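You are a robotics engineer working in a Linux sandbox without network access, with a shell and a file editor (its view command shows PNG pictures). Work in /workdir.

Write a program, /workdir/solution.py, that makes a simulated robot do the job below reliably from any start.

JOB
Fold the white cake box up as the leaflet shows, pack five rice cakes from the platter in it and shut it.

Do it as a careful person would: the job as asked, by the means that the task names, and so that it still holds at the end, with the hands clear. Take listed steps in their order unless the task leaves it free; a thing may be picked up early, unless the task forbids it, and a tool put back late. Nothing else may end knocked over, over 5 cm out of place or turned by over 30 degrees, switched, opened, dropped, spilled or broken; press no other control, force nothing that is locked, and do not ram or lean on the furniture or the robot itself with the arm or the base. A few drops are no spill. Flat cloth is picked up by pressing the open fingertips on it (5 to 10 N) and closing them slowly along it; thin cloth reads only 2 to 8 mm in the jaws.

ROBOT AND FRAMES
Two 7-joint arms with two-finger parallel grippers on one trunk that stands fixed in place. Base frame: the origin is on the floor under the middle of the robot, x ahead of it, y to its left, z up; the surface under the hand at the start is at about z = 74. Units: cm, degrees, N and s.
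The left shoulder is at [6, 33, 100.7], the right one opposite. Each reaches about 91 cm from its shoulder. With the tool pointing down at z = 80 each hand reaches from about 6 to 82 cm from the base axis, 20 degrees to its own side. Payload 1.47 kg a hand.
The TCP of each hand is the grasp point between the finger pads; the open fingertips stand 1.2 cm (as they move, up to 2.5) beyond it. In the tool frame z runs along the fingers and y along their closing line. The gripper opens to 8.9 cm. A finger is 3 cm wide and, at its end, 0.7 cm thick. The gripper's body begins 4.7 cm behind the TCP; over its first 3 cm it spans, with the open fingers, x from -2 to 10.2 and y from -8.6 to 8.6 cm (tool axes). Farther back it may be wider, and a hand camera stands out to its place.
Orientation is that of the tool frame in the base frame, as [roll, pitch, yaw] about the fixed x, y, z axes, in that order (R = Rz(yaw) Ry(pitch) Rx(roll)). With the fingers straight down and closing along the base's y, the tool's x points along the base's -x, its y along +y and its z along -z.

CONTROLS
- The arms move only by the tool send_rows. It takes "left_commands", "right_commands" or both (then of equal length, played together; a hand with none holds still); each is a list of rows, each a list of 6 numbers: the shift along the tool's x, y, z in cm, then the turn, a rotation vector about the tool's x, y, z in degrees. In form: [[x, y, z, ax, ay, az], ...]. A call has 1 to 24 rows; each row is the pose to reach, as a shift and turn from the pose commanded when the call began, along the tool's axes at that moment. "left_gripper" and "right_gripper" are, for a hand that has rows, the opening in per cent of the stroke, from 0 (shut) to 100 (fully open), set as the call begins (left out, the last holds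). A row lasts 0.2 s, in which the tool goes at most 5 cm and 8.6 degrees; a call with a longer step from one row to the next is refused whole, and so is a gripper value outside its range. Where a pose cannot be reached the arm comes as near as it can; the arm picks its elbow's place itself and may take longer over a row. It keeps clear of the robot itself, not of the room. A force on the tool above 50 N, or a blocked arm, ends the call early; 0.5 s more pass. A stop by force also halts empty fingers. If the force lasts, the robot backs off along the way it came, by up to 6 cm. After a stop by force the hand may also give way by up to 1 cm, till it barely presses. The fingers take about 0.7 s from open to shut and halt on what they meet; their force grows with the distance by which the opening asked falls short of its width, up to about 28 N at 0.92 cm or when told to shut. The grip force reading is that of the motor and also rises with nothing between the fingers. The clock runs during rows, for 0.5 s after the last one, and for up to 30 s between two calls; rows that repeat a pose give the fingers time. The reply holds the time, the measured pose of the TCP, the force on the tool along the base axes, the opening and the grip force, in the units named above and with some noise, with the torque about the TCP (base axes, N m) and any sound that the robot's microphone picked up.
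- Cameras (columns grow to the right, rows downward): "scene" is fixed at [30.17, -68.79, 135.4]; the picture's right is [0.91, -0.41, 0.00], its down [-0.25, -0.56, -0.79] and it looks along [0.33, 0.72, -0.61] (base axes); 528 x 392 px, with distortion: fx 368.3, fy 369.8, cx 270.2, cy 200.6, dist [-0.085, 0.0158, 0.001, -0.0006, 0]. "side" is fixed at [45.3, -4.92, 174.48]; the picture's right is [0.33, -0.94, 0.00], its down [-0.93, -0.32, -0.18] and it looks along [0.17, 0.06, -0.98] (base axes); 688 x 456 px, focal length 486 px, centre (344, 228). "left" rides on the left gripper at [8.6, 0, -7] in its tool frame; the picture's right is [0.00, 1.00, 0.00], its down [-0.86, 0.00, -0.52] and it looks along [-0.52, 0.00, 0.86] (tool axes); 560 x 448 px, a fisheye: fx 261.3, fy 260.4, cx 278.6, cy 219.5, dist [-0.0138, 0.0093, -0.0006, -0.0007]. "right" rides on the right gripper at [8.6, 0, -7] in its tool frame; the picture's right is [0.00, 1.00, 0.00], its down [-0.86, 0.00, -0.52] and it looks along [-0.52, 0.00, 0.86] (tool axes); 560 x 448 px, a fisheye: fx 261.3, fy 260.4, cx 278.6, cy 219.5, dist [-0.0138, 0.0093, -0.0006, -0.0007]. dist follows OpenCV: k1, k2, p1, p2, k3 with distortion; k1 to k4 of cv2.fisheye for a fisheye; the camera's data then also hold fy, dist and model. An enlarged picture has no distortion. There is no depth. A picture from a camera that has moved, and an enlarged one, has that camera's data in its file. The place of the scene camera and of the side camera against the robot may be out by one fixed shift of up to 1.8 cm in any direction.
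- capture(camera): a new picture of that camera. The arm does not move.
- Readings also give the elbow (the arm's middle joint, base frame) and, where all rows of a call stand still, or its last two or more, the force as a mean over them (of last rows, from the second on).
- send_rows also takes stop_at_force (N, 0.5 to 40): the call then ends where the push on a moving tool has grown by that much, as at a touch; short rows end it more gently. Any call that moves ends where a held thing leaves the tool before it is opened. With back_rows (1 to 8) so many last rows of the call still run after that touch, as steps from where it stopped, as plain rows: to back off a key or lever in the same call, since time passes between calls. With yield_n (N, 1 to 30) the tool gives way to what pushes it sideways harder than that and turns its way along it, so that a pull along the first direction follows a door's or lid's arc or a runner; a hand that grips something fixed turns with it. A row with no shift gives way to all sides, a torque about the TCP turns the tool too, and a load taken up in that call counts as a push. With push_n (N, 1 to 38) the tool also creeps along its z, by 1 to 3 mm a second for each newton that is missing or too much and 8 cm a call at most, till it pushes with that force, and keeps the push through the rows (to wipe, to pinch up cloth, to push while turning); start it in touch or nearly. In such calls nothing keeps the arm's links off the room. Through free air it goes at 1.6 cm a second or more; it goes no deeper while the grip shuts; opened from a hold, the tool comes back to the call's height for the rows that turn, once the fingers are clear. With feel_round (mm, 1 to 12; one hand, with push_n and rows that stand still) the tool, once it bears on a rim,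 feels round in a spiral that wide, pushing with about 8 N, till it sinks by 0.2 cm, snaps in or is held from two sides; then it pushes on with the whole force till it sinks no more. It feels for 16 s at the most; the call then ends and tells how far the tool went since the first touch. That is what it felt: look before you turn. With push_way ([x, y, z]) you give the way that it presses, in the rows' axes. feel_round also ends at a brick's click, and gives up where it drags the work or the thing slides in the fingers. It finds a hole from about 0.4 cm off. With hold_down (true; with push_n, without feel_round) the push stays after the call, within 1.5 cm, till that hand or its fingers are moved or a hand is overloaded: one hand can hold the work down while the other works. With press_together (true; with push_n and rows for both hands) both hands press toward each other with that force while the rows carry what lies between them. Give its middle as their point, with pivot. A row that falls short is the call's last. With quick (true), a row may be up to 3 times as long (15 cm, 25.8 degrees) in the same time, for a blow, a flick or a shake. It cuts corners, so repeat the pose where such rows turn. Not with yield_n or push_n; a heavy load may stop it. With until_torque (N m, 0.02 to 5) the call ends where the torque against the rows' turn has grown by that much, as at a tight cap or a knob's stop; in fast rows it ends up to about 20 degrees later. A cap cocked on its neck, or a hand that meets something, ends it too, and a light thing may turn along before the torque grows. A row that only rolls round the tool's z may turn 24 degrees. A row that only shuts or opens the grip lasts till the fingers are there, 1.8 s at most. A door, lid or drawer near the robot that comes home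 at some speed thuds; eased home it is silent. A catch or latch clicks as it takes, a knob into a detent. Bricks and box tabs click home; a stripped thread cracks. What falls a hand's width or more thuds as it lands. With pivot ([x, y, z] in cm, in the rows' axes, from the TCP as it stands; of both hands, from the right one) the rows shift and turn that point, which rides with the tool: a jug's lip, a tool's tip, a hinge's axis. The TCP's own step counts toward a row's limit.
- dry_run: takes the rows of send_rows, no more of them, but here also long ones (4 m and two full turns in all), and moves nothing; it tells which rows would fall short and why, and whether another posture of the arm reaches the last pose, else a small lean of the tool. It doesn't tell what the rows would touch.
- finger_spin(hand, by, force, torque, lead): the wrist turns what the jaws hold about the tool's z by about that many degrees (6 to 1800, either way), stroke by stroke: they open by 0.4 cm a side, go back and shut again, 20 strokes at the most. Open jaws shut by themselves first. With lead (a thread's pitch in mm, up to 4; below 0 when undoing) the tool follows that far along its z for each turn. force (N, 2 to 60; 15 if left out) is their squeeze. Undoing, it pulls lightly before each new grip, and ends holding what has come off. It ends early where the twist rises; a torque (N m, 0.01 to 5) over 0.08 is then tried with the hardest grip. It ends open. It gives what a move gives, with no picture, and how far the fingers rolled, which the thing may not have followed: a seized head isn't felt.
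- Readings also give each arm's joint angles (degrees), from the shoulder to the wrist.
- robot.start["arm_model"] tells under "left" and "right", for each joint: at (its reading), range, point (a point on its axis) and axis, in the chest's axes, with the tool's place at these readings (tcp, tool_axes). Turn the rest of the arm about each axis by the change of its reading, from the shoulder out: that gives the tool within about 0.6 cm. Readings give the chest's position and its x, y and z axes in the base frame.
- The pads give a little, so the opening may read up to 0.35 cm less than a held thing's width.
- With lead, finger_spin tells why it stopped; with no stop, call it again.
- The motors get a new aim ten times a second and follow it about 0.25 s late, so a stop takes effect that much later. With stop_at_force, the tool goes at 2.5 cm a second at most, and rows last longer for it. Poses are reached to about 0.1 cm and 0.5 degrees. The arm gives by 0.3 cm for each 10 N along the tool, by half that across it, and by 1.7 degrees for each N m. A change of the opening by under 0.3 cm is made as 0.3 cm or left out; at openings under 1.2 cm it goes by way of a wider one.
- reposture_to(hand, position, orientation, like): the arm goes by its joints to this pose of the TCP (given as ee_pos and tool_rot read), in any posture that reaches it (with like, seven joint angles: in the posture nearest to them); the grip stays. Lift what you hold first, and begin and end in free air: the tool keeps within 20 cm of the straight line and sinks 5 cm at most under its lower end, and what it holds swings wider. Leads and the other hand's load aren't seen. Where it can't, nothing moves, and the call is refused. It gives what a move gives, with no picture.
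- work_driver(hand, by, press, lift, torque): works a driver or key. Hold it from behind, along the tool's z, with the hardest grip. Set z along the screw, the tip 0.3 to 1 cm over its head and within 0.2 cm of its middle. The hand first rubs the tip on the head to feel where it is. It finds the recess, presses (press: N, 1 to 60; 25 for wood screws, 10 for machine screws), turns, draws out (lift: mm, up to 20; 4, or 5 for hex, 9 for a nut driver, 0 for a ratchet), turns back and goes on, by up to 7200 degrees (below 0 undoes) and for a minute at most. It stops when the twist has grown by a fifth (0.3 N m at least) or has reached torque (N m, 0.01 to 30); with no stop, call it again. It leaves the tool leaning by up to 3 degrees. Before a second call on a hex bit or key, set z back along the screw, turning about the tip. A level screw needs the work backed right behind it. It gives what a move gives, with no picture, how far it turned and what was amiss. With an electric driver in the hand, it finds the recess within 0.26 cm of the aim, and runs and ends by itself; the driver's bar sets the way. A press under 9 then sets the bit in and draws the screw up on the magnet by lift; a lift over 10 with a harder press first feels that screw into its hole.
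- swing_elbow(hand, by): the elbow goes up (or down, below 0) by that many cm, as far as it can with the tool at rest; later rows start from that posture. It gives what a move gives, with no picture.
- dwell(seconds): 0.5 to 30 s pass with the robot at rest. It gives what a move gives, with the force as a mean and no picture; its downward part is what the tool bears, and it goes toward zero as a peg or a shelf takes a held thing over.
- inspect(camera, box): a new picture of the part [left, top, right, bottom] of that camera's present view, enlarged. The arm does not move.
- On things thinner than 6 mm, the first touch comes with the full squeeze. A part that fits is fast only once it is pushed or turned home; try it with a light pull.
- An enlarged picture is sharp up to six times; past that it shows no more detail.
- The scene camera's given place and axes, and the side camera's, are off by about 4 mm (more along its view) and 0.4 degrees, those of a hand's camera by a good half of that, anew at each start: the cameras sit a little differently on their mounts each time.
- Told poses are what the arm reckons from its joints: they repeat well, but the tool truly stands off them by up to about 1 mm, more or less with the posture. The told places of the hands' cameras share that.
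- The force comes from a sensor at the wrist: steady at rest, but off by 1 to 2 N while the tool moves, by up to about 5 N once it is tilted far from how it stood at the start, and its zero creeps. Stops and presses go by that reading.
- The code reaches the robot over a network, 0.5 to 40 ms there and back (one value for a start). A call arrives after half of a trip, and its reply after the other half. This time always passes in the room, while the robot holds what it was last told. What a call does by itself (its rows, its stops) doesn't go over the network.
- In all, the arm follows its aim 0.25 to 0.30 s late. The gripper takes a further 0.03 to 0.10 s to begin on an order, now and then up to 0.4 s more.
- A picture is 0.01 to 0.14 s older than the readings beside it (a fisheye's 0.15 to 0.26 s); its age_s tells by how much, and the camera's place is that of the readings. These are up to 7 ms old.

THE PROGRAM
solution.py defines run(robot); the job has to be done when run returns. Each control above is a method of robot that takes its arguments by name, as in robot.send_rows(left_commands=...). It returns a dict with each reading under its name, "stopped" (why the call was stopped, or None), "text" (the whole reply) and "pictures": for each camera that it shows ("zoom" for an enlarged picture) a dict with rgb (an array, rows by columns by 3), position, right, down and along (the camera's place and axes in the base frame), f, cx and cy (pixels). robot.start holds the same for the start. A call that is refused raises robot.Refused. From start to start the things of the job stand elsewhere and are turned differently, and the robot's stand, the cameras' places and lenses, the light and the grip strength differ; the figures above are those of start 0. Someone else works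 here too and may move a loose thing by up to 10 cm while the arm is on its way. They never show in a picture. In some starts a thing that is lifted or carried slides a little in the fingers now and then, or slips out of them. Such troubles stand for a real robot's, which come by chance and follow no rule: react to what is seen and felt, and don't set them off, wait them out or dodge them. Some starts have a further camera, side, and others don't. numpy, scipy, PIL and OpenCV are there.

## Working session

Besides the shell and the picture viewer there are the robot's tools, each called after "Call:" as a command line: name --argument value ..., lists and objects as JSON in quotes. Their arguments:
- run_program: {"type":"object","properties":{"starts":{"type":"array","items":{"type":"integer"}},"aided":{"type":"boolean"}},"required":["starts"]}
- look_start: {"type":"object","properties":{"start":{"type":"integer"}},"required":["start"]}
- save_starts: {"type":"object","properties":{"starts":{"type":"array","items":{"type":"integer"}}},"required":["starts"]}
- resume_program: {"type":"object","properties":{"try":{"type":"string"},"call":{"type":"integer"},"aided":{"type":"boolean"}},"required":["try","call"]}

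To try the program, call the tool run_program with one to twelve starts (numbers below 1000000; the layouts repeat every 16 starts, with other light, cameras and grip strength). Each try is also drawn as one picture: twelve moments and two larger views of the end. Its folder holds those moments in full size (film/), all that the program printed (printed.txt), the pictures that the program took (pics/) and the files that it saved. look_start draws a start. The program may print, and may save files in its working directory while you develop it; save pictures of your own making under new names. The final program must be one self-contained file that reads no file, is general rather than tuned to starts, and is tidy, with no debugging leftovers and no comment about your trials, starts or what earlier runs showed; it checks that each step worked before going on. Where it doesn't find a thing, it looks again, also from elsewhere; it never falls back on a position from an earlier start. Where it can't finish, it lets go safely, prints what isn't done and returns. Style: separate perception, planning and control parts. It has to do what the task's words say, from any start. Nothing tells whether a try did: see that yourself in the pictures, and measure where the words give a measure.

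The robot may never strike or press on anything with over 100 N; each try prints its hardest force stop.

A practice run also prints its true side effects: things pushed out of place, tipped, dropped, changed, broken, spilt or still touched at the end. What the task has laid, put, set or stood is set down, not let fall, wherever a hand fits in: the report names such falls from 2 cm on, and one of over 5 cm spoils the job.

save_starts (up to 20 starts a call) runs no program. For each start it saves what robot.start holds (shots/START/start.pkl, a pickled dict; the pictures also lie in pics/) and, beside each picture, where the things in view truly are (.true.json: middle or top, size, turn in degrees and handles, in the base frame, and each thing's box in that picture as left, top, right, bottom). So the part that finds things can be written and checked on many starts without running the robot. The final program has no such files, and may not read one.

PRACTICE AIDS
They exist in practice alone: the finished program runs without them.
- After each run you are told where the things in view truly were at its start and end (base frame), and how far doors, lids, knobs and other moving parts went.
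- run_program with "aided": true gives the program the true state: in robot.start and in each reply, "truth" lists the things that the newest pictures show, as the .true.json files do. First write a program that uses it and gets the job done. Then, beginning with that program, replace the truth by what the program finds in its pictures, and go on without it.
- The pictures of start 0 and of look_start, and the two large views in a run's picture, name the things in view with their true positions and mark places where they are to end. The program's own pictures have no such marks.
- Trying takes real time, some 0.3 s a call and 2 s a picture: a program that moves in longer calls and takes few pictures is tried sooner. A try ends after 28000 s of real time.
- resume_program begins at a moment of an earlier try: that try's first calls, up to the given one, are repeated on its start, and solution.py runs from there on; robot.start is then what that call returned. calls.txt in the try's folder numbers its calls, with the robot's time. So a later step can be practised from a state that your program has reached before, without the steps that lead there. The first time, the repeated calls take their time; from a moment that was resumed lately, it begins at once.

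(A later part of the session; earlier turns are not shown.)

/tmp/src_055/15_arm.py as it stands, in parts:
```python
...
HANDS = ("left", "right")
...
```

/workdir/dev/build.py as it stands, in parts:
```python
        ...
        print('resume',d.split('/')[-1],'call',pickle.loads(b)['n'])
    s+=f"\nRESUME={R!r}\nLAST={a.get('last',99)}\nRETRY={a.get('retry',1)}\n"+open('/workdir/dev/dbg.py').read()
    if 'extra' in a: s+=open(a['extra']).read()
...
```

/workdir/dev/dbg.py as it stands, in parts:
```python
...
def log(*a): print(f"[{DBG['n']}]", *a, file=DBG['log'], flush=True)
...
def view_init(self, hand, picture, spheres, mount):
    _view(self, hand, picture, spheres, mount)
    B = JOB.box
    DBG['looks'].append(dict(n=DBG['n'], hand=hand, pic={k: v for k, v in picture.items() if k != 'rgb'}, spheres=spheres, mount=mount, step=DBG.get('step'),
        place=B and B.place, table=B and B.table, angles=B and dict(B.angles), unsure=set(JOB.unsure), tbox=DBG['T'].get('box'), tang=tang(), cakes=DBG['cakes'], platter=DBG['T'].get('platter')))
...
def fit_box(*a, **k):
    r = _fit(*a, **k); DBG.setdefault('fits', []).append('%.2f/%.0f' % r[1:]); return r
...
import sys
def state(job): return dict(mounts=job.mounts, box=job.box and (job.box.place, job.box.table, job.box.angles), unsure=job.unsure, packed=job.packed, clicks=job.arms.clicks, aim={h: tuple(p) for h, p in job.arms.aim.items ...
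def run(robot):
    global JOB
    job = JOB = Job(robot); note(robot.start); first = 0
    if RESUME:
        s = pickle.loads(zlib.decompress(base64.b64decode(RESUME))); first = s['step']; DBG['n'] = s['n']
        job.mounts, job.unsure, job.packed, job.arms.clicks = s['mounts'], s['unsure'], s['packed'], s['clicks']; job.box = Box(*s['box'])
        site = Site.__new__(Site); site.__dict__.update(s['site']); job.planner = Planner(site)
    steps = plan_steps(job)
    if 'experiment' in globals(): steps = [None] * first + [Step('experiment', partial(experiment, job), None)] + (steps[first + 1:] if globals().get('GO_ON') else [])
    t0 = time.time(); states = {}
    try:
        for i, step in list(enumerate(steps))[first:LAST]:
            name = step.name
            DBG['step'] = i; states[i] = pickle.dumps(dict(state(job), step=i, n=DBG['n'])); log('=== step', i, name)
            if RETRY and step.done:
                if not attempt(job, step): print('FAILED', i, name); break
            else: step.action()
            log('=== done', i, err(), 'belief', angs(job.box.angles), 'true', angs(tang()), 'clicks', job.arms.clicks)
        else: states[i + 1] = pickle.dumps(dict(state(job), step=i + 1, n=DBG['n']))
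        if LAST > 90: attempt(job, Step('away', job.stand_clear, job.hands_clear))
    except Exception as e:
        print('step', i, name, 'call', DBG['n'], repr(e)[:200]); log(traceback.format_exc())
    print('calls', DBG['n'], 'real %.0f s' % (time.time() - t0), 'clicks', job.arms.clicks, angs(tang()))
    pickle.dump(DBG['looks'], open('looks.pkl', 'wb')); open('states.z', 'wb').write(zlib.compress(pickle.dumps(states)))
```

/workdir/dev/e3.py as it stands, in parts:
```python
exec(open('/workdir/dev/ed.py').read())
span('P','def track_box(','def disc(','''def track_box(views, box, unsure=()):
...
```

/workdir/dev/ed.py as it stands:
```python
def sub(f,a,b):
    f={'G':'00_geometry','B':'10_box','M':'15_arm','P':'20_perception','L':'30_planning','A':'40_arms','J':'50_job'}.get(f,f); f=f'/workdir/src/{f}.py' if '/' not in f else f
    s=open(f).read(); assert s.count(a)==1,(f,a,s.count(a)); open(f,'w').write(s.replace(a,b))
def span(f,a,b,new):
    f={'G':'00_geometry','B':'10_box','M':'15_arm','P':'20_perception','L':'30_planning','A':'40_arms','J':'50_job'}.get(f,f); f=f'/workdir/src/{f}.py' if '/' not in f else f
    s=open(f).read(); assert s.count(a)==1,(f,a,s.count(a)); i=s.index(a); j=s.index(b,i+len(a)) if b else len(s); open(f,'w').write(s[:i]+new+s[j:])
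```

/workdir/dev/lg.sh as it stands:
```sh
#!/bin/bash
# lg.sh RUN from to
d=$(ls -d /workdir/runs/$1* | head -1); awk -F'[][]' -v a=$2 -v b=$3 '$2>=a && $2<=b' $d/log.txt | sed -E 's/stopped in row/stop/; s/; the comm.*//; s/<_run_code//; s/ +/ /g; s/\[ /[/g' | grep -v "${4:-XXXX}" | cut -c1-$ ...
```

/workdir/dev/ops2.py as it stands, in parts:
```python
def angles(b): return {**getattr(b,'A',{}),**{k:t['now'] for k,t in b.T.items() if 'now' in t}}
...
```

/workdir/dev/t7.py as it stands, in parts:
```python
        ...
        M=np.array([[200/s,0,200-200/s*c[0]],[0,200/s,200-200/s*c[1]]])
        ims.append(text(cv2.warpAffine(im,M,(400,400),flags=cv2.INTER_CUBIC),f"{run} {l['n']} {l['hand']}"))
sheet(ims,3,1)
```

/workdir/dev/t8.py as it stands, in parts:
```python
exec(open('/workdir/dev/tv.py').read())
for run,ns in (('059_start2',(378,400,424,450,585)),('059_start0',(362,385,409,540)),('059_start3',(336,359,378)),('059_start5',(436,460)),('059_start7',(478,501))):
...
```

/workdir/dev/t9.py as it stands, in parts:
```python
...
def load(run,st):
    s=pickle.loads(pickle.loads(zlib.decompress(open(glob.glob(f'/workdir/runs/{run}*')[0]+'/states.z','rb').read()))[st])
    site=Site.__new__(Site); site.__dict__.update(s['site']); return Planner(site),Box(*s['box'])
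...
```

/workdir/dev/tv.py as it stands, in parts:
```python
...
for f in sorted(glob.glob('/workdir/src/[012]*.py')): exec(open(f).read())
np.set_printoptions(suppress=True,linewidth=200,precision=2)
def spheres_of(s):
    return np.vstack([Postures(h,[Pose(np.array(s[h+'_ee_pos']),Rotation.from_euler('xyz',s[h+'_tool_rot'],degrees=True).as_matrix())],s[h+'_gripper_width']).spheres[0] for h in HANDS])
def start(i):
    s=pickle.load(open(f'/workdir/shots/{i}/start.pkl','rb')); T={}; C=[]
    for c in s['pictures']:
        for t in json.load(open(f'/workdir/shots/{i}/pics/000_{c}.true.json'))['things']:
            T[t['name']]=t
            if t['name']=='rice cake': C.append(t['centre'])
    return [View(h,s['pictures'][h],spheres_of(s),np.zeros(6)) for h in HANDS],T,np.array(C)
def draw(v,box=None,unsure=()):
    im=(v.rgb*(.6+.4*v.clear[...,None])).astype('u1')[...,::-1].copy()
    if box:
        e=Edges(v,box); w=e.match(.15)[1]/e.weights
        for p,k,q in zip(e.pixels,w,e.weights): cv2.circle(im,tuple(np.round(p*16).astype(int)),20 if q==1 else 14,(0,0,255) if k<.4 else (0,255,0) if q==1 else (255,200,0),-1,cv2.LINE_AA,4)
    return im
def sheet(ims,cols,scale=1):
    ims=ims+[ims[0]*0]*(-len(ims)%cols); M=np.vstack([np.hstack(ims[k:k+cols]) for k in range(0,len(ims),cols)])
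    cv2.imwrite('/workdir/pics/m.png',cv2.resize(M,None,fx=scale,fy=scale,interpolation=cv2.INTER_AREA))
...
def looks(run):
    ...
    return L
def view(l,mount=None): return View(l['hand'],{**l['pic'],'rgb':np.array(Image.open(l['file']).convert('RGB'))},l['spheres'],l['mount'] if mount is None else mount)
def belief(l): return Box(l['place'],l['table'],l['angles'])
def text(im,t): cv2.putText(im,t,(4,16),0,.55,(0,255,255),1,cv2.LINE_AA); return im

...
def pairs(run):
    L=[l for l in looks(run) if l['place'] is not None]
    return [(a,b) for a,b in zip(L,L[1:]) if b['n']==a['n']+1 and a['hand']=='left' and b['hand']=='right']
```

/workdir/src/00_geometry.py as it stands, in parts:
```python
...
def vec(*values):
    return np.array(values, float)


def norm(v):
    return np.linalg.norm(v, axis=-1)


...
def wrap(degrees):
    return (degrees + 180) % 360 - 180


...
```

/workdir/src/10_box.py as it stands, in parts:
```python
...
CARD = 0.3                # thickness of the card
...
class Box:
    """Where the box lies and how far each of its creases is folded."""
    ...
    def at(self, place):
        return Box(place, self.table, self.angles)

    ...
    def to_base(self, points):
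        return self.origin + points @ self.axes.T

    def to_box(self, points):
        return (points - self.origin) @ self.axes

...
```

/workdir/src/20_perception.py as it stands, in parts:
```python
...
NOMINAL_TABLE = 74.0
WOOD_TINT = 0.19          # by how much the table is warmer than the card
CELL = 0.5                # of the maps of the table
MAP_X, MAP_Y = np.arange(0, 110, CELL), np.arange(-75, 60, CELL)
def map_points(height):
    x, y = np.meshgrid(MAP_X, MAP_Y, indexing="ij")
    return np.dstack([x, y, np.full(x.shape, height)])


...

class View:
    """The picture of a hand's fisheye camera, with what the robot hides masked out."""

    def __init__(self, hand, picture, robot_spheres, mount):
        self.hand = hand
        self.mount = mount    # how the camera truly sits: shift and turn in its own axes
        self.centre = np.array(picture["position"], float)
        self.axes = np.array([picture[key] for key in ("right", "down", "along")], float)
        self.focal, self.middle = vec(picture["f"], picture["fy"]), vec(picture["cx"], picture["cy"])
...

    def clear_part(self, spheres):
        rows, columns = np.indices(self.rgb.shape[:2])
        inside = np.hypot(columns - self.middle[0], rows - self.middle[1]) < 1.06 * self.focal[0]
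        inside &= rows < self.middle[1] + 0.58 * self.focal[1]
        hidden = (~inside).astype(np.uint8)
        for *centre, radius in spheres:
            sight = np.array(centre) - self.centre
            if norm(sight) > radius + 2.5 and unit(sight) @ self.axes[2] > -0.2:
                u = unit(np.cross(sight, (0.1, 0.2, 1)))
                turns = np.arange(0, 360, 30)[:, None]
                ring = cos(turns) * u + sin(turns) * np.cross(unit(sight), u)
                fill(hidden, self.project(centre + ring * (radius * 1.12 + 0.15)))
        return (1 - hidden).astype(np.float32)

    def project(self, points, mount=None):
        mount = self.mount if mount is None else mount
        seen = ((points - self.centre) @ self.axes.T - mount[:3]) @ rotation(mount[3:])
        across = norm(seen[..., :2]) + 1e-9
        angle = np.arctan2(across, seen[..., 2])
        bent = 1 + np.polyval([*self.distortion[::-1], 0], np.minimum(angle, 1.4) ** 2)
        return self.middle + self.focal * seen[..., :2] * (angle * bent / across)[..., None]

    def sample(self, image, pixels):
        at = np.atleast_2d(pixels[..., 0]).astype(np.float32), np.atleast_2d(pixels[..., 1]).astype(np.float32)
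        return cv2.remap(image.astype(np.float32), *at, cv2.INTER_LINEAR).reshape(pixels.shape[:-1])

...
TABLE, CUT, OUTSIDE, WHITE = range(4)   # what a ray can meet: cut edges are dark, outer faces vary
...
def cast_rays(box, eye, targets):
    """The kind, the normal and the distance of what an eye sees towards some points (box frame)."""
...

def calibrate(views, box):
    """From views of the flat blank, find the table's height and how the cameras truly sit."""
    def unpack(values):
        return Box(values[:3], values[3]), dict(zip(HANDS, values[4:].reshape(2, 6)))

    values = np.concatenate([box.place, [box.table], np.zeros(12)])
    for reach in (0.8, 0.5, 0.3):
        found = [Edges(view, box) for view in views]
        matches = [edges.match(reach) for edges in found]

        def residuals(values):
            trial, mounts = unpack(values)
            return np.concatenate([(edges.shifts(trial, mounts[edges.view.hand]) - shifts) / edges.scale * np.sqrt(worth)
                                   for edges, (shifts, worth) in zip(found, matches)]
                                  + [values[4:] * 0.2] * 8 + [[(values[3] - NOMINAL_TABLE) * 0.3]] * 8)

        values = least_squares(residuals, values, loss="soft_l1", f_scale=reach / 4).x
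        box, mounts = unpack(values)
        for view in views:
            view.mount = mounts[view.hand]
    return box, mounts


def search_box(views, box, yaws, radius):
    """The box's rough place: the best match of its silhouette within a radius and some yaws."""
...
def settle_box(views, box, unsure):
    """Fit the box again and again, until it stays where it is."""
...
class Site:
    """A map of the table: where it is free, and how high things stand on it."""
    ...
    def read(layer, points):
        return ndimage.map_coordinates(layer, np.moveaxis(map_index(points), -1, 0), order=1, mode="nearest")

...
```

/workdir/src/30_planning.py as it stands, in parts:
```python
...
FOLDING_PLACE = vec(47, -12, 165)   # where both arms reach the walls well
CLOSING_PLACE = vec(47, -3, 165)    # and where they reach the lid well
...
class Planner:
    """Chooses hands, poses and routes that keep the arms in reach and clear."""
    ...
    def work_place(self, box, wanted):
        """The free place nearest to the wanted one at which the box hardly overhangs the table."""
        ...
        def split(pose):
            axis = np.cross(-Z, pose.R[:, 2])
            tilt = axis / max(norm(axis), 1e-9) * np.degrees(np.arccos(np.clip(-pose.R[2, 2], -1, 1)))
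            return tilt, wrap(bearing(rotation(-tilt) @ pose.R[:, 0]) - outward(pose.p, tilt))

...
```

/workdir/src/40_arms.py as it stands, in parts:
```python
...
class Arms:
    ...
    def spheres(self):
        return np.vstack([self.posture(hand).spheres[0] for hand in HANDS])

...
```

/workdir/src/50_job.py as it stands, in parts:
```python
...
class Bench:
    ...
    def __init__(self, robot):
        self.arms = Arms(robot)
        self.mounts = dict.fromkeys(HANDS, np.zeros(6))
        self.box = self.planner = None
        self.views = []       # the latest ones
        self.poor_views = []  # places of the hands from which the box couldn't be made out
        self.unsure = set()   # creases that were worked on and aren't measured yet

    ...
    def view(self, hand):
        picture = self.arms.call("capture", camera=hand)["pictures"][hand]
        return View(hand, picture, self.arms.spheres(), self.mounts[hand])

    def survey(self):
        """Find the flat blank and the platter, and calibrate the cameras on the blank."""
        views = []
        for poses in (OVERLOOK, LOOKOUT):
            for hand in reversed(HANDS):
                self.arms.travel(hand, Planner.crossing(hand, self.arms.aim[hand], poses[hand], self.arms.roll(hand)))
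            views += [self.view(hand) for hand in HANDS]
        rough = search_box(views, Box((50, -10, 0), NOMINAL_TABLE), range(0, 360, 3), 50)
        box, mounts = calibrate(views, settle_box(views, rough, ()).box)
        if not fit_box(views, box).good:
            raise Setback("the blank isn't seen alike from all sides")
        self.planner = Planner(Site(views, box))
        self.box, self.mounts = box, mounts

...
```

View /workdir/runs/066_start22/film.png

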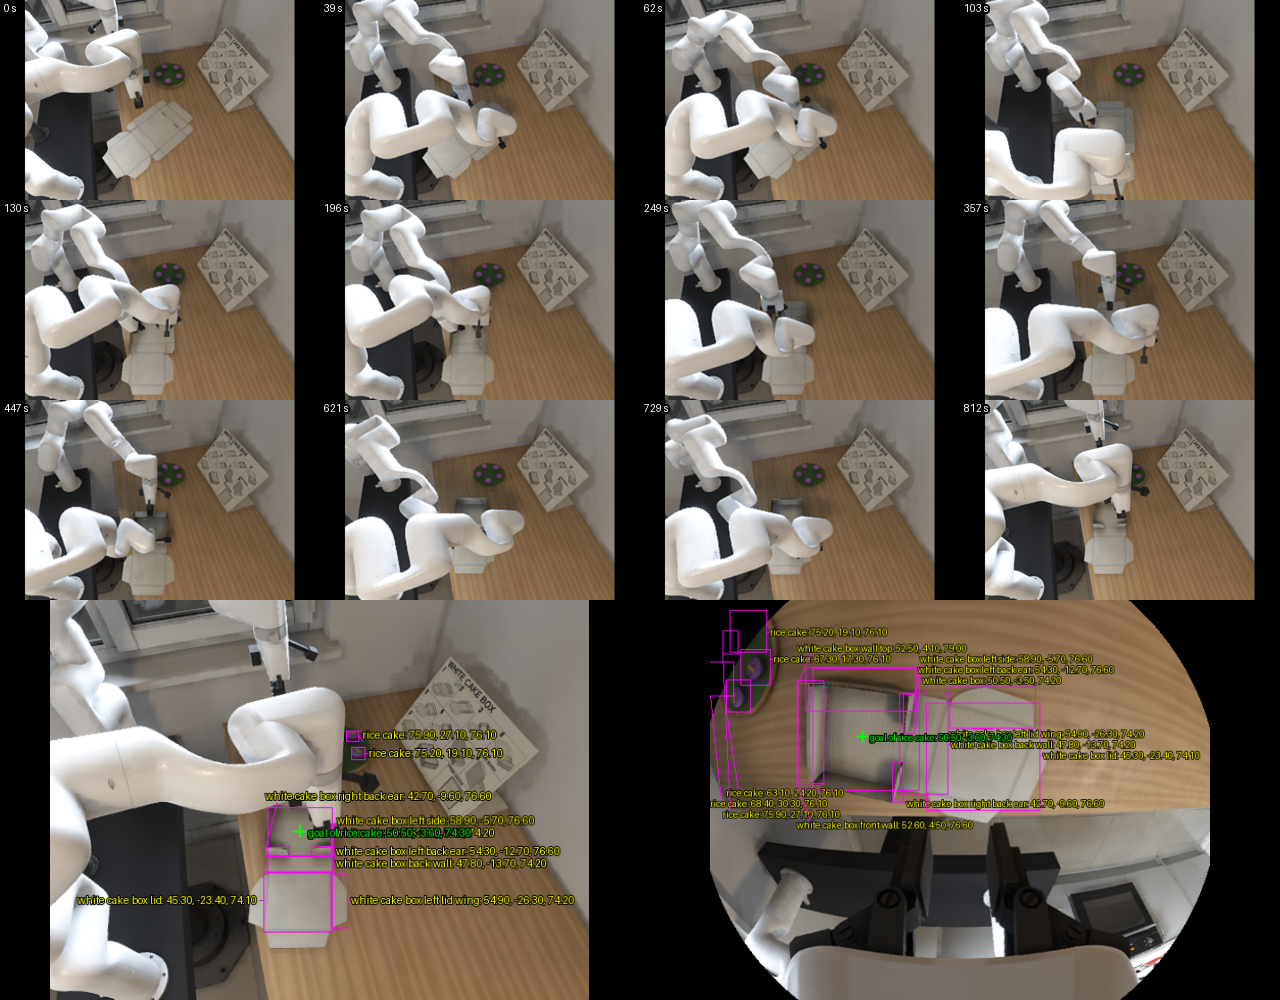

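```bash
cd /workdir; cat > dev/td.py <<'E'
import zlib
for f in sorted(__import__('glob').glob('/workdir/src/[0123]*.py')): exec(open(f).read())
import glob,pickle
np.set_printoptions(suppress=True,linewidth=200,precision=1)
seen={}
for d in sorted(glob.glob('/workdir/runs/05[89]*')+glob.glob('/workdir/runs/06[56]*')):
    try: S=pickle.loads(zlib.decompress(open(d+'/states.z','rb').read())); s=pickle.loads(S[1])
    except Exception as e: continue
    seen[int(d.split('start')[1])]=s
for k,s in sorted(seen.items()):
    site=Site.__new__(Site); site.__dict__.update(s['site']); P=Planner(site); B=Box(*s['box'])
    sup=lambda b,p: site.read(site.support,b.to_base(vec(*p,0))[None])[0]
    e=[40-site.read(site.support,vec(40,y,0)[None])[0] for y in (-30,0,30)]
    f=B.at(P.work_place(B,FOLDING_PLACE)); c=B.at(P.work_place(B,CLOSING_PLACE))
    print(k,'edge',np.array(e),'start sides',np.array([sup(B,(x,0)) for x in (14.2,-14.2)]),'fold',f.place[:2],np.array([sup(f,p) for p in ((14.2,0),(0,-19))]),'close',c.place[:2],np.array([sup(c,p) for p in ((12.9,22),(0,33))]),'platter',site.platter[:2])
E
python3 dev/td.py; grep -h "left the tool" runs/06[56]*/log.txt runs/05[89]*/log.txt | sed -E 's/^\[[0-9]+\] +//' | awk '{h=""; for(i=1;i<=NF;i++) if($i ~ /^H-?[0-9]+$/) h=$i; print $1,h}' | sort | uniq -c
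```

```text
0 edge [28.5 28.5 28.5] start sides [28.2 44.8] fold [ 47. -12.] [ 4.8 23.4] close [44.5 -6. ] [-2.2  7.5] platter [66.  21.5]
1 edge [21.2 27.5 17.5] start sides [22.5 17.5] fold [ 52.5 -12. ] [14.3 30.5] close [52.  -9.5] [17.5 12.8] platter [42.  23.5]
2 edge [17.5 17.5 17.5] start sides [26.2 23.8] fold [ 47. -12.] [15.8 34.4] close [47.  -5.5] [11.3 21. ] platter [47.5 29. ]
3 edge [18. 18. 18.] start sides [29.  54.9] fold [ 47. -12.] [15.3 33.9] close [ 47. -11.] [10.8 20.5] platter [47.  23.5]
4 edge [28.5 28.5 28.5] start sides [12.4 28.7] fold [ 47. -12.] [ 4.8 23.4] close [47. -3.] [ 0.3 10. ] platter [49. 32.]
5 edge [17.5 17.5 17.5] start sides [22.8 35.3] fold [ 47. -12.] [15.8 34.4] close [47. -7.] [11.3 21. ] platter [45.  27.5]
6 edge [31.9 33.  33. ] start sides [14. 28.] fold [ 47. -12.] [ 0.5 18.5] close [47. -3.] [5.7 5.5] platter [70.  23.5]
7 edge [23.5 23.5 23.5] start sides [19.3 47.2] fold [ 47. -12.] [ 9.8 28.4] close [ 45. -10.] [ 3.3 13. ] platter [54. 22.]
8 edge [28.5 28.5 28.5] start sides [19.2 45.1] fold [ 47. -12.] [ 4.8 23.4] close [47. -3.] [ 0.3 10. ] platter [58.5 36. ]
9 edge [23.5 23.5 23.5] start sides [ 3.3 31.3] fold [ 47. -12.] [ 9.8 28.4] close [ 43.5 -11. ] [ 1.8 11.5] platter [48.  22.5]
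10 edge [23.3 24.5 23.5] start sides [22.  36.4] fold [ 47. -12.] [10.  28.2] close [47. -3.] [ 5.3 15. ] platter [51.5 37. ]
11 edge [23.5 23.5 23.5] start sides [17.6 43.8] fold [ 47. -12.] [ 9.8 28.4] close [46.  -5.5] [ 4.3 14. ] platter [49.  28.5]
12 edge [23.5 23.5 23.5] start sides [11.  24.1] fold [ 47. -12.] [ 9.8 28.4] close [ 47.  -10.5] [ 5.3 15. ] platter [45. 24.]
13 edge [18. 18. 18.] start sides [24.  40.6] fold [ 47. -12.] [15.3 33.9] close [47. -4.] [10.8 20.5] platter [42.5 30.5]
14 edge [29. 29. 29.] start sides [24.6 34.1] fold [ 47. -12.] [ 4.3 22.9] close [46.5 -6. ] [-0.7  9. ] platter [55.5 26. ]
15 edge [18. 18. 18.] start sides [26.3 12. ] fold [ 47. -12.] [15.3 33.9] close [ 47.  -10.5] [10.8 20.5] platter [44.5 24. ]
17 edge [18. 18. 18.] start sides [21.6 27. ] fold [ 47. -12.] [15.3 33.9] close [ 49.5 -10.5] [13.3 23. ] platter [42.  23.5]
19 edge [17.5 17.5 17.5] start sides [29.5 55.3] fold [ 47. -12.] [15.8 34.4] close [ 47. -11.] [11.3 21. ] platter [47.  23.5]
22 edge [33.5 33.5 33.5] start sides [13.8 26.3] fold [ 48. -12.] [ 0.8 19.4] close [48.  -3.5] [-3.7  6. ] platter [70.  23.5]
      1 fold_ear<_run_code 
      1 fold_ear<_run_code H0
      2 fold_ear<_run_code H2
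      1 fold_ear<_run_code H3
      1 fold_ear<_run_code H4
     58 grip_softly<take_cake 
      1 lift_edge<fold_by_edge 
      1 lift_edge<fold_by_edge H0
      1 lift_edge<fold_by_edge H1
      2 lift_edge<fold_by_edge H2
      8 pack_cake<_run_code 
      3 roll_front<_run_code 
      1 roll_front<_run_code H1
      1 roll_front<_run_code H2
      3 roll_front<_run_code H3
      6 roll_front<_run_code H4
      1 roll_front<_run_code H6
      4 set_down<pack_cake 
      4 shut_lid<_run_code 
      1 withdraw<disengage H1
      1 withdraw<disengage H19
      2 withdraw<disengage H2
      5 withdraw<disengage H3
      2 withdraw<disengage H4
```

```bash
cd /workdir; W=170 bash dev/lg.sh 066_start17 0 2000 | grep -B3 -A3 "isn't seen"; W=220 bash dev/lg.sh 066_start8 0 2000 | grep -B8 -A6 "SETBACK a pose";  W=170 bash dev/lg.sh 066_start2 0 60 | grep -B8 -A1 "SETBACK"; cat > dev/tc.py <<'E'
exec(open('/workdir/dev/tv.py').read())
import re
ims=[]
for run in ('066_start22','066_start17'):
    n=[int(l[1:l.index(']')]) for l in open(f'/workdir/runs/{run}/log.txt') if "isn't seen" in l][0]-1
    for a,b in pairs(run):
        if a['n']==n:
            for l in (a,b): ims.append(text(draw(view(l),belief(l)),f"{run} {l['n']} {l['hand']}"))
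sheet(ims,2,0.9)
E
python3 dev/tc.py
```

```text
[102] travel<go_to l p[3.77 5.14 9.4 ] F[0.4 0.8 0.3] w0.0/22.0 
[103] travel<go_to l p[3.73 5.47 9.36] F[0.5 0. 0. ] w0.0/22.1 
[104] travel<go_to r p[-14.36 -13.93 11.38] F[-0. -0.3 -0.1] w4.16/0.0 
[106] SETBACK the box isn't seen ['0.40/27', '0.40/27', '0.40/27']
[107] grip<release l p[3.73 5.45 9.34] F[0.1 0.2 0.1] w2.99/0.1 
[108] withdraw<release l p[6.85 5.5 16.58] F[0.1 0.4 0.3] w2.99/0.1 
[108] route gap [('right', 17), ('left', 14)]
[311] look moved 0.11 0.69/39 [47.55 -3.22 164.6 ] err [-0.1 -0.2 -0.4] true [47.6, -3.0, 74.1] 165.0 tilt 0
[311] fold w-=97 clear 29 true w-=94
[311] === done 9 err [-0.1 -0.2 -0.4] true [47.6, -3.0, 74.1] 165.0 tilt 0 belief front=90 top=85 inner=92 s+=89 w+=93 e++=87 e+-=88 s-=90 w-=97 e-+=88 e--=87 true front=90 top=81 inner=98 s+=89 w+=90 e++=88 e+-=90 s-=89
[311] === step 10 fold in the flap
[311] team right flap 1.7
[311] route gap [('right', 15), ('left', 41)]
[312] travel<go_to r p[-0.01 30.68 10.12] F[-0.2 0.6 -0.4] w5.99/0.0 
[314] travel<go_to l p[4.76 19.06 20.99] F[1. -0.7 -1.1] w0.0/22.2 !! left hand out of reach, approached as far as the arm can: row 18 (row 18: the arm would meet the other arm; short by 0.2 cm and 4.0 degrees)
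[314] SETBACK a pose is out of reach 
[314] route gap [('left', 16), ('right', 9)]
[315] travel<go_to l p[2.39 -25.51 29.83] F[0.8 -0.4 -0.2] w0.0/21.6 
[316] travel<go_to r p[-8.63 15.08 29.86] F[-0.2 0.7 -0.4] w5.99/0.0 
[318] look moved 0.08 0.77/133 [47.57 -3.15 164.54] err [-0. -0.1 -0.5] true [47.6, -3.0, 74.1] 165.0 tilt 0
[318] team right flap 1.7
[318] route gap [('left', 16), ('right', 9)]
[21] look moved 0.14 0.81/13 [42.65 0.16 274.85] err [0.1 -0. -0.1] true [42.6, 0.2, 74.1] -85.0 tilt 0
[22] descend<engage l p[-12.02 -0.04 10.25] F[0.1 -0. -0.1] w6.0/0.1 H24 
[23] feel<descend l p[-11.45 -0.05 3.21] F[0.1 0.2 0. ] w6.0/0.0 H24 
[24] lift_edge<fold_by_edge l p[-11.33 -0.05 2.36] F[0.2 0.5 1.1] w6.0/0.1 H24 
[25] lift_edge<fold_by_edge l p[-11.33 -0.05 2.36] F[0.2 1.1 2. ] w6.0/0.2 H24 
[26] lift_edge<fold_by_edge l p[-11.32 -0.06 2.34] F[-0.1 0.7 4.5] w6.03/1.0 H24 
[27] lift_edge<fold_by_edge l p[-10.31 0.01 2.21] F[-15.2 -0.9 8.5] w6.33/10.0 H24 
[28] lift_edge<fold_by_edge l p[-10.14 -0.12 2.33] F[1.1 -0.4 1.8] w6.0/0.0 H1 !! stop 3 (right hand): the force on the tool passed its limit at 50 N (the readings are fr
[28] SETBACK stop 3 (right hand): the force on the tool passed its limit at 50 N (the readings are from after the stop)
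[29] withdraw<release l p[-10.6 0. 10.29] F[0.1 0.5 -0.2] w6.0/0.1 H1 
```

View /workdir/pics/m.png

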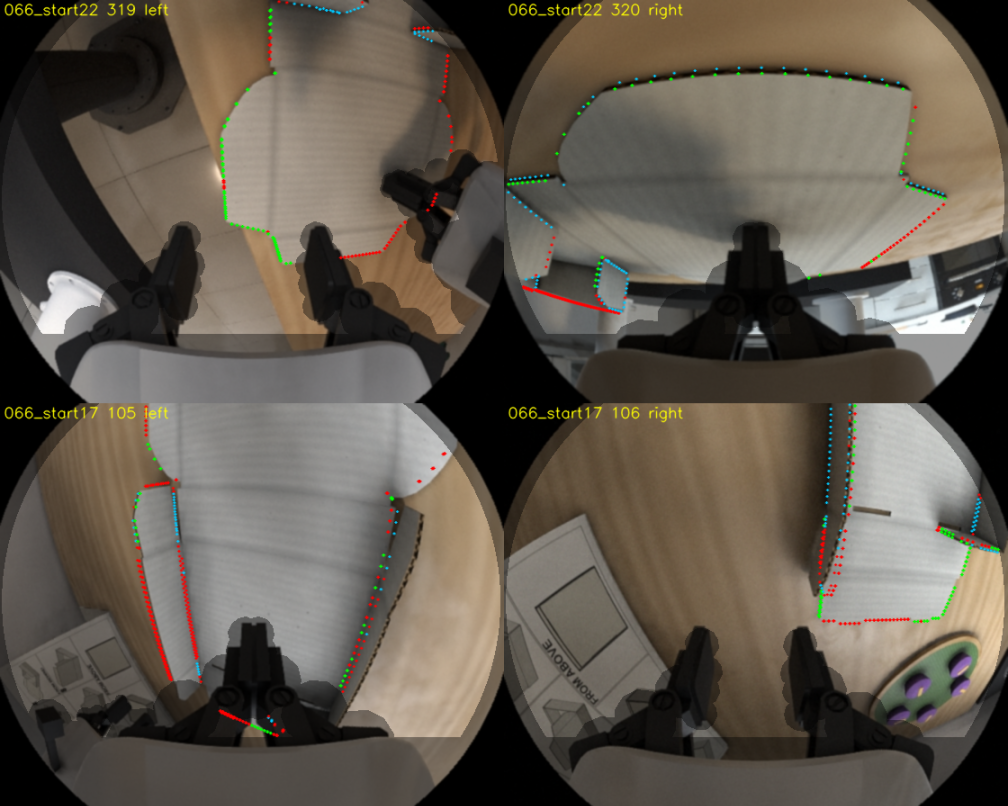

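```bash
cd /workdir; cat > dev/te.py <<'E'
exec(open('/workdir/dev/tv.py').read())
for run in sys.argv[1:]:
    R=[]
    L=[l for l in looks(run) if l['place'] is not None and not l['unsure']][::4]
    for l in L:
        v=view(l); b=belief(l); eye=b.to_box(v.centre)
        pts=np.array([(x,y,CARD) for x in np.arange(-8,8.1,1) for y in np.arange(-7,27,1.)])
        if b.angles['back']>3: pts=pts[pts[:,1]<7]
        if l['step']>12: continue
        k,n,d=cast_rays(b,eye,pts); px=v.project(b.to_base(pts)); ok=(k==WHITE)&(abs(d-norm(pts-eye))<.3)&(v.sample(v.clear,px)>.99)
        out=np.array([(x,y,0) for x in (-16,-15,15,16) for y in np.arange(-7,27,1.)]); k2,_,_=cast_rays(b,eye,out); p2=v.project(b.to_base(out)); o2=(k2==TABLE)&(v.sample(v.clear,p2)>.99)
        if ok.sum()>20 and o2.sum()>10:
            t=v.sample(v.tint,px)[ok]; w=v.sample(v.tint,p2)[o2]; r,g,bl=cv2.split(v.rgb); raw=v.sample((r-bl)/(r+bl+10),px)[ok]
            R.append([np.median(t),np.percentile(t,90),np.median(w),np.median(raw)])
    R=np.array(R); print(run,len(R),'card med',np.percentile(R[:,0],[5,50,95]),'card p90',np.percentile(R[:,1],[50,95]),'wood',np.percentile(R[:,2],[5,50,95]),'raw card',np.percentile(R[:,3],[5,50,95]))
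E
sed -i 's/precision=2/precision=3/' dev/tv.py; python3 dev/te.py 066_start22 066_start17 066_start8 066_start15 066_start2 066_start12 066_start14 066_start19 059_start5 065_start9 065_start11
```

```text
066_start22 18 card med [0.019 0.041 0.139] card p90 [0.065 0.165] wood [0.021 0.198 0.251] raw card [0.086 0.108 0.126]
066_start17 15 card med [-0.013 -0.003  0.012] card p90 [0.007 0.023] wood [0.148 0.189 0.201] raw card [0.    0.002 0.006]
066_start8 15 card med [-0.012  0.001  0.015] card p90 [0.013 0.046] wood [0.121 0.189 0.202] raw card [0.026 0.029 0.036]
066_start15 15 card med [-0.005  0.005  0.018] card p90 [0.013 0.033] wood [0.17  0.187 0.199] raw card [0.005 0.01  0.014]
066_start2 15 card med [-0.011  0.004  0.014] card p90 [0.018 0.06 ] wood [0.185 0.196 0.202] raw card [0.051 0.056 0.059]
066_start12 14 card med [-0.011  0.006  0.019] card p90 [0.016 0.027] wood [0.139 0.185 0.199] raw card [0.037 0.04  0.044]
066_start14 13 card med [-0.004  0.014  0.034] card p90 [0.026 0.047] wood [0.059 0.186 0.197] raw card [0.019 0.032 0.05 ]
066_start19 13 card med [-0.009  0.008  0.02 ] card p90 [0.013 0.034] wood [0.16  0.188 0.211] raw card [0.    0.005 0.01 ]
059_start5 17 card med [-0.01   0.007  0.018] card p90 [0.02  0.042] wood [0.177 0.192 0.203] raw card [0.031 0.041 0.044]
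065_start9 15 card med [-0.016 -0.007  0.005] card p90 [0.011 0.037] wood [0.168 0.192 0.205] raw card [0.047 0.055 0.059]
065_start11 17 card med [-0.015 -0.01   0.008] card p90 [0.002 0.025] wood [0.15  0.189 0.196] raw card [-0.032 -0.027 -0.022]
```

Call:
save_starts --starts '[100,101,102,103,104,105,106,107,108,109,110,111,112,113,114,115,116,117,118,119]'

```text
shots/100: start.pkl, pics/000_scene.true.json, pics/000_right.true.json, pics/000_left.true.json, pics/000_side.true.json
shots/101: start.pkl, pics/000_scene.true.json, pics/000_right.true.json, pics/000_left.true.json, pics/000_side.true.json
shots/102: start.pkl, pics/000_scene.true.json, pics/000_right.true.json, pics/000_left.true.json, pics/000_side.true.json
shots/103: start.pkl, pics/000_scene.true.json, pics/000_right.true.json, pics/000_left.true.json, pics/000_side.true.json
shots/104: start.pkl, pics/000_scene.true.json, pics/000_right.true.json, pics/000_left.true.json, pics/000_side.true.json
shots/105: start.pkl, pics/000_scene.true.json, pics/000_right.true.json, pics/000_left.true.json, pics/000_side.true.json
shots/106: start.pkl, pics/000_scene.true.json, pics/000_right.true.json, pics/000_left.true.json, pics/000_side.true.json
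shots/107: start.pkl, pics/000_scene.true.json, pics/000_right.true.json, pics/000_left.true.json, pics/000_side.true.json
shots/108: start.pkl, pics/000_scene.true.json, pics/000_right.true.json, pics/000_left.true.json, pics/000_side.true.json
shots/109: start.pkl, pics/000_scene.true.json, pics/000_right.true.json, pics/000_left.true.json, pics/000_side.true.json
shots/110: start.pkl, pics/000_scene.true.json, pics/000_right.true.json, pics/000_left.true.json, pics/000_side.true.json
shots/111: start.pkl, pics/000_scene.true.json, pics/000_right.true.json, pics/000_left.true.json, pics/000_side.true.json
shots/112: start.pkl, pics/000_scene.true.json, pics/000_right.true.json, pics/000_left.true.json, pics/000_side.true.json
shots/113: start.pkl, pics/000_scene.true.json, pics/000_right.true.json, pics/000_left.true.json, pics/000_side.true.json
shots/114: start.pkl, pics/000_scene.true.json, pics/000_right.true.json, pics/000_left.true.json, pics/000_side.true.json
shots/115: start.pkl, pics/000_scene.true.json, pics/000_right.true.json, pics/000_left.true.json, pics/000_side.true.json
shots/116: start.pkl, pics/000_scene.true.json, pics/000_right.true.json, pics/000_left.true.json, pics/000_side.true.json
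shots/117: start.pkl, pics/000_scene.true.json, pics/000_right.true.json, pics/000_left.true.json, pics/000_side.true.json
shots/118: start.pkl, pics/000_scene.true.json, pics/000_right.true.json, pics/000_left.true.json, pics/000_side.true.json
shots/119: start.pkl, pics/000_scene.true.json, pics/000_right.true.json, pics/000_left.true.json, pics/000_side.true.json
```

Call:
save_starts --starts '[120,121,122,123,124,125,126,127,128,129,130,131,132,133,134,135,136,137,138,139]'

```text
shots/120: start.pkl, pics/000_scene.true.json, pics/000_right.true.json, pics/000_left.true.json, pics/000_side.true.json
shots/121: start.pkl, pics/000_scene.true.json, pics/000_right.true.json, pics/000_left.true.json, pics/000_side.true.json
shots/122: start.pkl, pics/000_scene.true.json, pics/000_right.true.json, pics/000_left.true.json, pics/000_side.true.json
shots/123: start.pkl, pics/000_scene.true.json, pics/000_right.true.json, pics/000_left.true.json, pics/000_side.true.json
shots/124: start.pkl, pics/000_scene.true.json, pics/000_right.true.json, pics/000_left.true.json, pics/000_side.true.json
shots/125: start.pkl, pics/000_scene.true.json, pics/000_right.true.json, pics/000_left.true.json, pics/000_side.true.json
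shots/126: start.pkl, pics/000_scene.true.json, pics/000_right.true.json, pics/000_left.true.json, pics/000_side.true.json
shots/127: start.pkl, pics/000_scene.true.json, pics/000_right.true.json, pics/000_left.true.json, pics/000_side.true.json
shots/128: start.pkl, pics/000_scene.true.json, pics/000_right.true.json, pics/000_left.true.json, pics/000_side.true.json
shots/129: start.pkl, pics/000_scene.true.json, pics/000_right.true.json, pics/000_left.true.json, pics/000_side.true.json
shots/130: start.pkl, pics/000_scene.true.json, pics/000_right.true.json, pics/000_left.true.json, pics/000_side.true.json
shots/131: start.pkl, pics/000_scene.true.json, pics/000_right.true.json, pics/000_left.true.json, pics/000_side.true.json
shots/132: start.pkl, pics/000_scene.true.json, pics/000_right.true.json, pics/000_left.true.json, pics/000_side.true.json
shots/133: start.pkl, pics/000_scene.true.json, pics/000_right.true.json, pics/000_left.true.json, pics/000_side.true.json
shots/134: start.pkl, pics/000_scene.true.json, pics/000_right.true.json, pics/000_left.true.json, pics/000_side.true.json
shots/135: start.pkl, pics/000_scene.true.json, pics/000_right.true.json, pics/000_left.true.json, pics/000_side.true.json
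shots/136: start.pkl, pics/000_scene.true.json, pics/000_right.true.json, pics/000_left.true.json, pics/000_side.true.json
shots/137: start.pkl, pics/000_scene.true.json, pics/000_right.true.json, pics/000_left.true.json, pics/000_side.true.json
shots/138: start.pkl, pics/000_scene.true.json, pics/000_right.true.json, pics/000_left.true.json, pics/000_side.true.json
shots/139: start.pkl, pics/000_scene.true.json, pics/000_right.true.json, pics/000_left.true.json, pics/000_side.true.json
```

```bash
cd /workdir; python3 - <<'E'
exec(open('/workdir/dev/tv.py').read())
ims=[]
for i in range(100,140):
    s=pickle.load(open(f'/workdir/shots/{i}/start.pkl','rb')); ims.append(text(s['pictures']['right']['rgb'][...,::-1].copy(),''))
    cv2.putText(ims[-1],str(i),(4,50),0,1.6,(0,255,255),3)
sheet(ims,8,0.33)
E
```

```text
(no output)
```

View /workdir/pics/m.png

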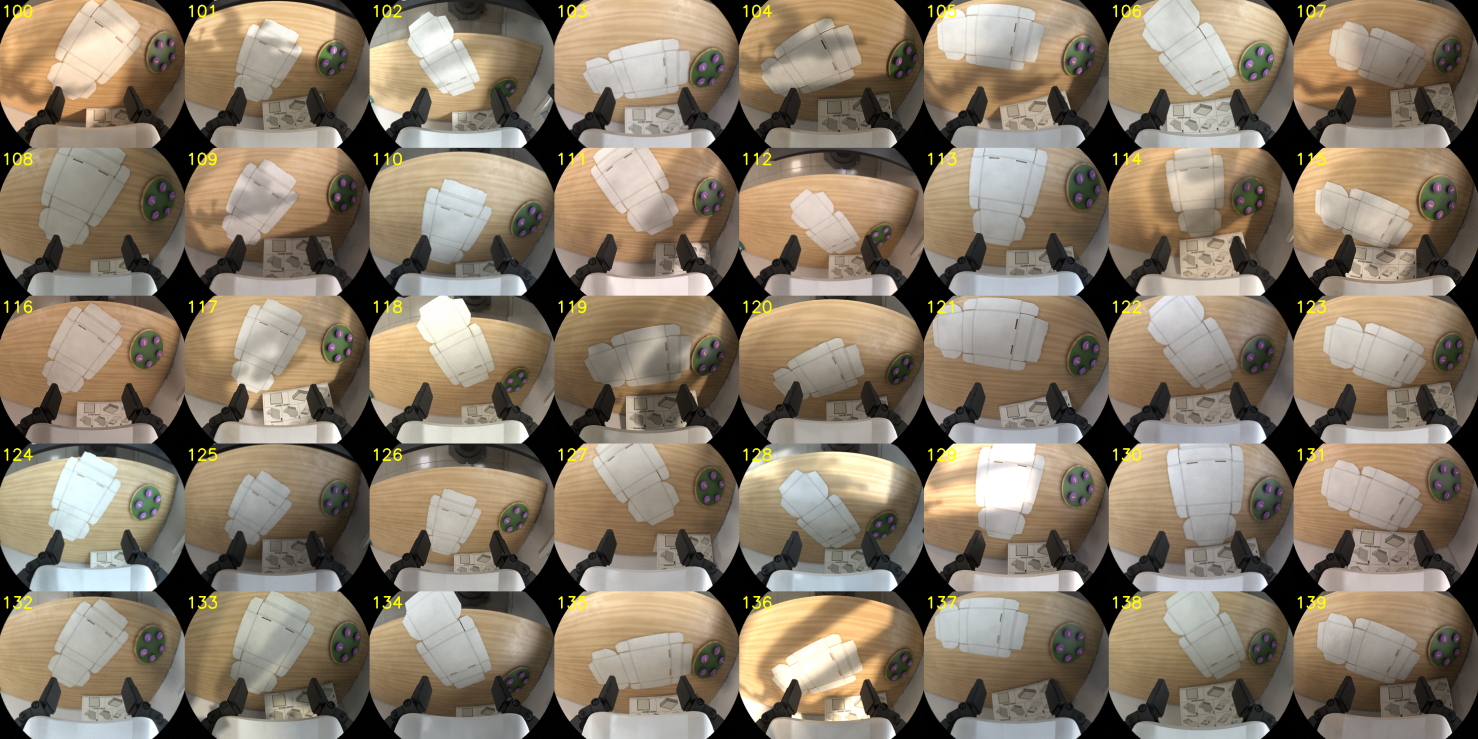

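```bash
cd /workdir; cat > dev/tf.py <<'E'
exec(open('/workdir/dev/tv.py').read())
R=[]
for i in list(range(16))+list(range(100,140)):
    V,T,C=start(i); t=T['white cake box']; b=Box([*t['centre'][:2],t['yaw']],74.0)
    for v in V:
        pts=np.array([(x,y,CARD) for x in np.arange(-8,8.1,.5) for y in np.arange(-17,27,.5)]); px=v.project(b.to_base(pts)); ok=v.sample(v.clear,px)>.99
        c=np.array([v.sample(v.rgb[...,k],px)[ok] for k in range(3)]).T; c=c[c.max(1)<245]
        if len(c)<100: continue
        lc=np.log(c+5); card=np.median(lc-lc[:,1:2],0)
        P=map_points(74.)[(MAP_X>38)&(MAP_X<75)][:,abs(MAP_Y)<45].reshape(-1,3); p=v.project(P); ok=v.sample(v.clear,p)>.99
        w=np.array([v.sample(v.rgb[...,k],p)[ok] for k in range(3)]).T; w=w[(w.max(1)<245)&(w.max(1)>40)]
        lw=np.log(w+5); warm=lw[:,0]-lw[:,2]; sel=warm>np.percentile(warm,85)-0.15; wood=np.median((lw-lw[:,1:2])[sel],0)
        R.append([i,*card[::2],*(wood-card)[::2],sel.mean()])
R=np.array(R); print(np.percentile(R[:,1:],[0,5,50,95,100],axis=0)); m=np.median(R[:,3:5],0)
print(R[np.argsort(-abs((R[:,3]-R[:,4])-(m[0]-m[1])))[:10]])
E
python3 dev/tf.py
```

```text
[[-0.091 -0.144  0.143 -0.307  0.412]
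 [-0.031 -0.115  0.151 -0.282  0.44 ]
 [ 0.026 -0.047  0.169 -0.25   0.561]
 [ 0.088  0.005  0.196 -0.223  0.696]
 [ 0.168  0.02   0.211 -0.21   0.769]]
[[105.      0.001  -0.019   0.211  -0.307   0.702]
 [105.      0.009  -0.027   0.207  -0.295   0.626]
 [137.     -0.033   0.005   0.205  -0.287   0.643]
 [135.      0.051  -0.085   0.144  -0.21    0.495]
 [  1.      0.048  -0.017   0.191  -0.289   0.613]
 [137.     -0.008  -0.021   0.202  -0.276   0.729]
 [ 14.      0.026  -0.07    0.153  -0.21    0.623]
 [139.      0.042  -0.047   0.195  -0.281   0.413]
 [135.      0.044  -0.08    0.149  -0.214   0.499]
 [ 14.      0.033  -0.061   0.153  -0.214   0.619]]
```

```bash
cd /workdir; cp -r src /tmp/src_066; python3 - <<'E'
exec(open('dev/ed.py').read())
sub('P','''WOOD_TINT = 0.19          # by how much the table is warmer than the card
''','''WOOD_COLOUR = vec(1.18, 1.0, 0.78)   # of the table, in a light in which the card is white
WOOD_TINT = 0.19          # by how much it is warmer than the card
''')
span('P','class View:','    def clear_part','''class Calibration(NamedTuple):
    """What the flat blank tells about a hand's camera."""
    mount: np.ndarray = np.zeros(6)     # how it truly sits: shift and turn in its own axes
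    white: np.ndarray = None            # the colour in which it shows the card


class View:
    """The white-balanced picture of a hand's fisheye camera, with what the robot hides masked out."""

    def __init__(self, hand, picture, robot_spheres, calibration):
        self.hand, (self.mount, self.white) = hand, calibration
        self.centre = np.array(picture["position"], float)
        self.axes = np.array([picture[key] for key in ("right", "down", "along")], float)
        self.focal, self.middle = vec(picture["f"], picture["fy"]), vec(picture["cx"], picture["cy"])
        self.distortion = np.array(picture["dist"], float)
        self.raw = cv2.GaussianBlur(picture["rgb"].astype(np.float32), (0, 0), 0.6)
        self.clear = self.clear_part(robot_spheres)
        if self.white is None:
            self.white = self.table_colour() / WOOD_COLOUR
        red, green, blue = cv2.split(self.raw)
        red = np.where(red > 245, np.maximum(red, green * (green / (blue + 1)) ** 0.85), red)   # clipped in the sun
        self.rgb = np.dstack([red, green, blue]) / self.white.astype(np.float32)
        red, green, blue = cv2.split(self.rgb)
        self.tint = (red - blue) / (red + blue + 10)
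        self.purple = ((blue + red) / 2 - green) / (blue + green + 10) > 0.09
        self.purple &= (blue > 1.2 * green + 3) & (self.clear > 0)
        self.leaf = self.purple | ((green > 1.08 * red + 2) & (green > 1.08 * blue + 2))   # with its cakes
        self.black = self.rgb.max(-1) < 28

    def colours_at(self, points):
        """The raw colours, relative to their green, of those points that are in sight and well exposed."""
        pixels = self.project(points)
        colours = np.column_stack([self.sample(channel, pixels) for channel in cv2.split(self.raw)])
        colours = colours[(self.sample(self.clear, pixels) > 0.99) & (abs(colours.max(1) - 142) < 103)] + 5
        return colours / colours[:, 1:2]

    def table_colour(self):
        """The colour of the warmest large thing at the table's height."""
        colours = self.colours_at(map_points(NOMINAL_TABLE)[(MAP_X > 35) & (MAP_X < 75)].reshape(-1, 3))
        if len(colours) < 100:
            return WOOD_COLOUR
        warmth = colours[:, 0] / colours[:, 2]
        return np.median(colours[warmth > 0.86 * np.percentile(warmth, 85)], 0)

''')
sub('P','''def calibrate(views, box):
    """From views of the flat blank, find the table's height and how the cameras truly sit."""''','''def card_colour(views, box):
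    """The colour in which some views of one camera show the flat blank."""
    points = box.to_base(np.array(list(itertools.product(range(-8, 9), range(-17, 28), [CARD]))))
    return np.median(np.vstack([view.colours_at(points) for view in views] + [[view.white] * 20 for view in views]), 0)


def calibrate(views, box):
    """From views of the flat blank, find the table's height and each camera's calibration."""''')
sub('P','''    return box, mounts
''','''    return box, {hand: Calibration(mounts[hand], card_colour([view for view in views if view.hand == hand], box))
                 for hand in HANDS}
''')
sub('J','self.mounts = dict.fromkeys(HANDS, np.zeros(6))','self.cameras = dict.fromkeys(HANDS, Calibration())')
sub('J','self.arms.spheres(), self.mounts[hand])','self.arms.spheres(), self.cameras[hand])')
sub('J','box, mounts = calibrate(','box, cameras = calibrate(')
sub('J','self.box, self.mounts = box, mounts','self.box, self.cameras = box, cameras')
D='/workdir/dev/dbg.py'
sub(D,'spheres=spheres, mount=mount,','spheres=spheres, mount=mount.mount, white=mount.white,')
sub(D,'mounts=job.mounts,','cameras={h: tuple(c) for h, c in job.cameras.items()},')
sub(D,"job.mounts, job.unsure, job.packed, job.arms.clicks = s['mounts'],","job.cameras, job.unsure, job.packed, job.arms.clicks = {h: Calibration(*c) for h, c in s['cameras'].items()} if 'cameras' in s else {h: Calibration(m, np.ones(3)) for h, m in s['mounts'].items()},")
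T='/workdir/dev/tv.py'
sub(T,"spheres_of(s),np.zeros(6))","spheres_of(s),Calibration())")
sub(T,"l['spheres'],l['mount'] if mount is None else mount)","l['spheres'],Calibration(l['mount'],l.get('white')) if mount is None else mount)")
sub(T,"im=(v.rgb*(.6","im=(v.rgb.clip(0,255)*(.6")
E
cat > dev/tg.py <<'E'
# re-run survey + confirm looks offline with the present perception
exec(open('/workdir/dev/tv.py').read())
from multiprocessing import Pool
def one(run):
    cv2.setNumThreads(1)
    L=looks(run); S=[l for l in L if l['place'] is None][-4:]; V=[view(l) for l in S]
    rough=search_box(V,Box((50,-10,0),74.),range(0,360,3),50); box,cams=calibrate(V,settle_box(V,rough,()).box); f=fit_box(V,box); site=Site(V,box)
    t=S[-1]['tbox']; out=f"{run} survey {f.share:.2f} err {np.r_[box.place[:2]-t['centre'][:2],wrap(box.place[2]-t['yaw'])].round(1)} white {cams['left'].white[::2].round(2)} {cams['right'].white[::2].round(2)} boot {np.array([v.white[0]/v.white[2]/cams[v.hand].white[0]*cams[v.hand].white[2] for v in V]).round(2)} edge {40-site.read(site.support,vec(40,-10,0)[None])[0]:.1f}"
    R=[]
    for a,b in pairs(run):
        W=[view(l,cams[l['hand']]) for l in (a,b)]; f=settle_box(W,belief(a),a['unsure']); R.append((f.share,f.firmness,a['n']))
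    R=np.array(R); k=np.argsort(R[:,0])[:3]
    return out+f" share med {np.median(R[:,0]):.2f} low "+' '.join('%.2f/%.0f@%d'%tuple(r) for r in R[k])
if __name__=='__main__':
    with Pool(8) as p:
        for o in p.imap(one,sys.argv[1:]): print(o,flush=True)
E
nproc; time OMP_NUM_THREADS=1 python3 dev/tg.py 066_start22 066_start17 066_start8 066_start15 066_start2 066_start12 066_start14 066_start19 065_start9 065_start11 065_start13
```

```text
2multiprocessing.pool.RemoteTraceback: 
"""
Traceback (most recent call last):
  File "/workdir/dev/tg.py", line 6, in one
    L=looks(run); S=[l for l in L if l['place'] is None][-4:]; V=[view(l) for l in S]
                                                                  ~~~~^^^
  File "<string>", line 34, in view
  File "<string>", line 48, in __init__
  File "<string>", line 77, in clear_part
AttributeError: 'View' object has no attribute 'rgb'
"""

The above exception was the direct cause of the following exception:

Traceback (most recent call last):
  File "/workdir/dev/tg.py", line 16, in <module>
    for o in p.imap(one,sys.argv[1:]): print(o,flush=True)
             ~~~~~~^^^^^^^^^^^^^^^^^^
AttributeError: 'View' object has no attribute 'rgb'

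real	0m1.176s
user	0m1.018s
sys	0m0.186s
```

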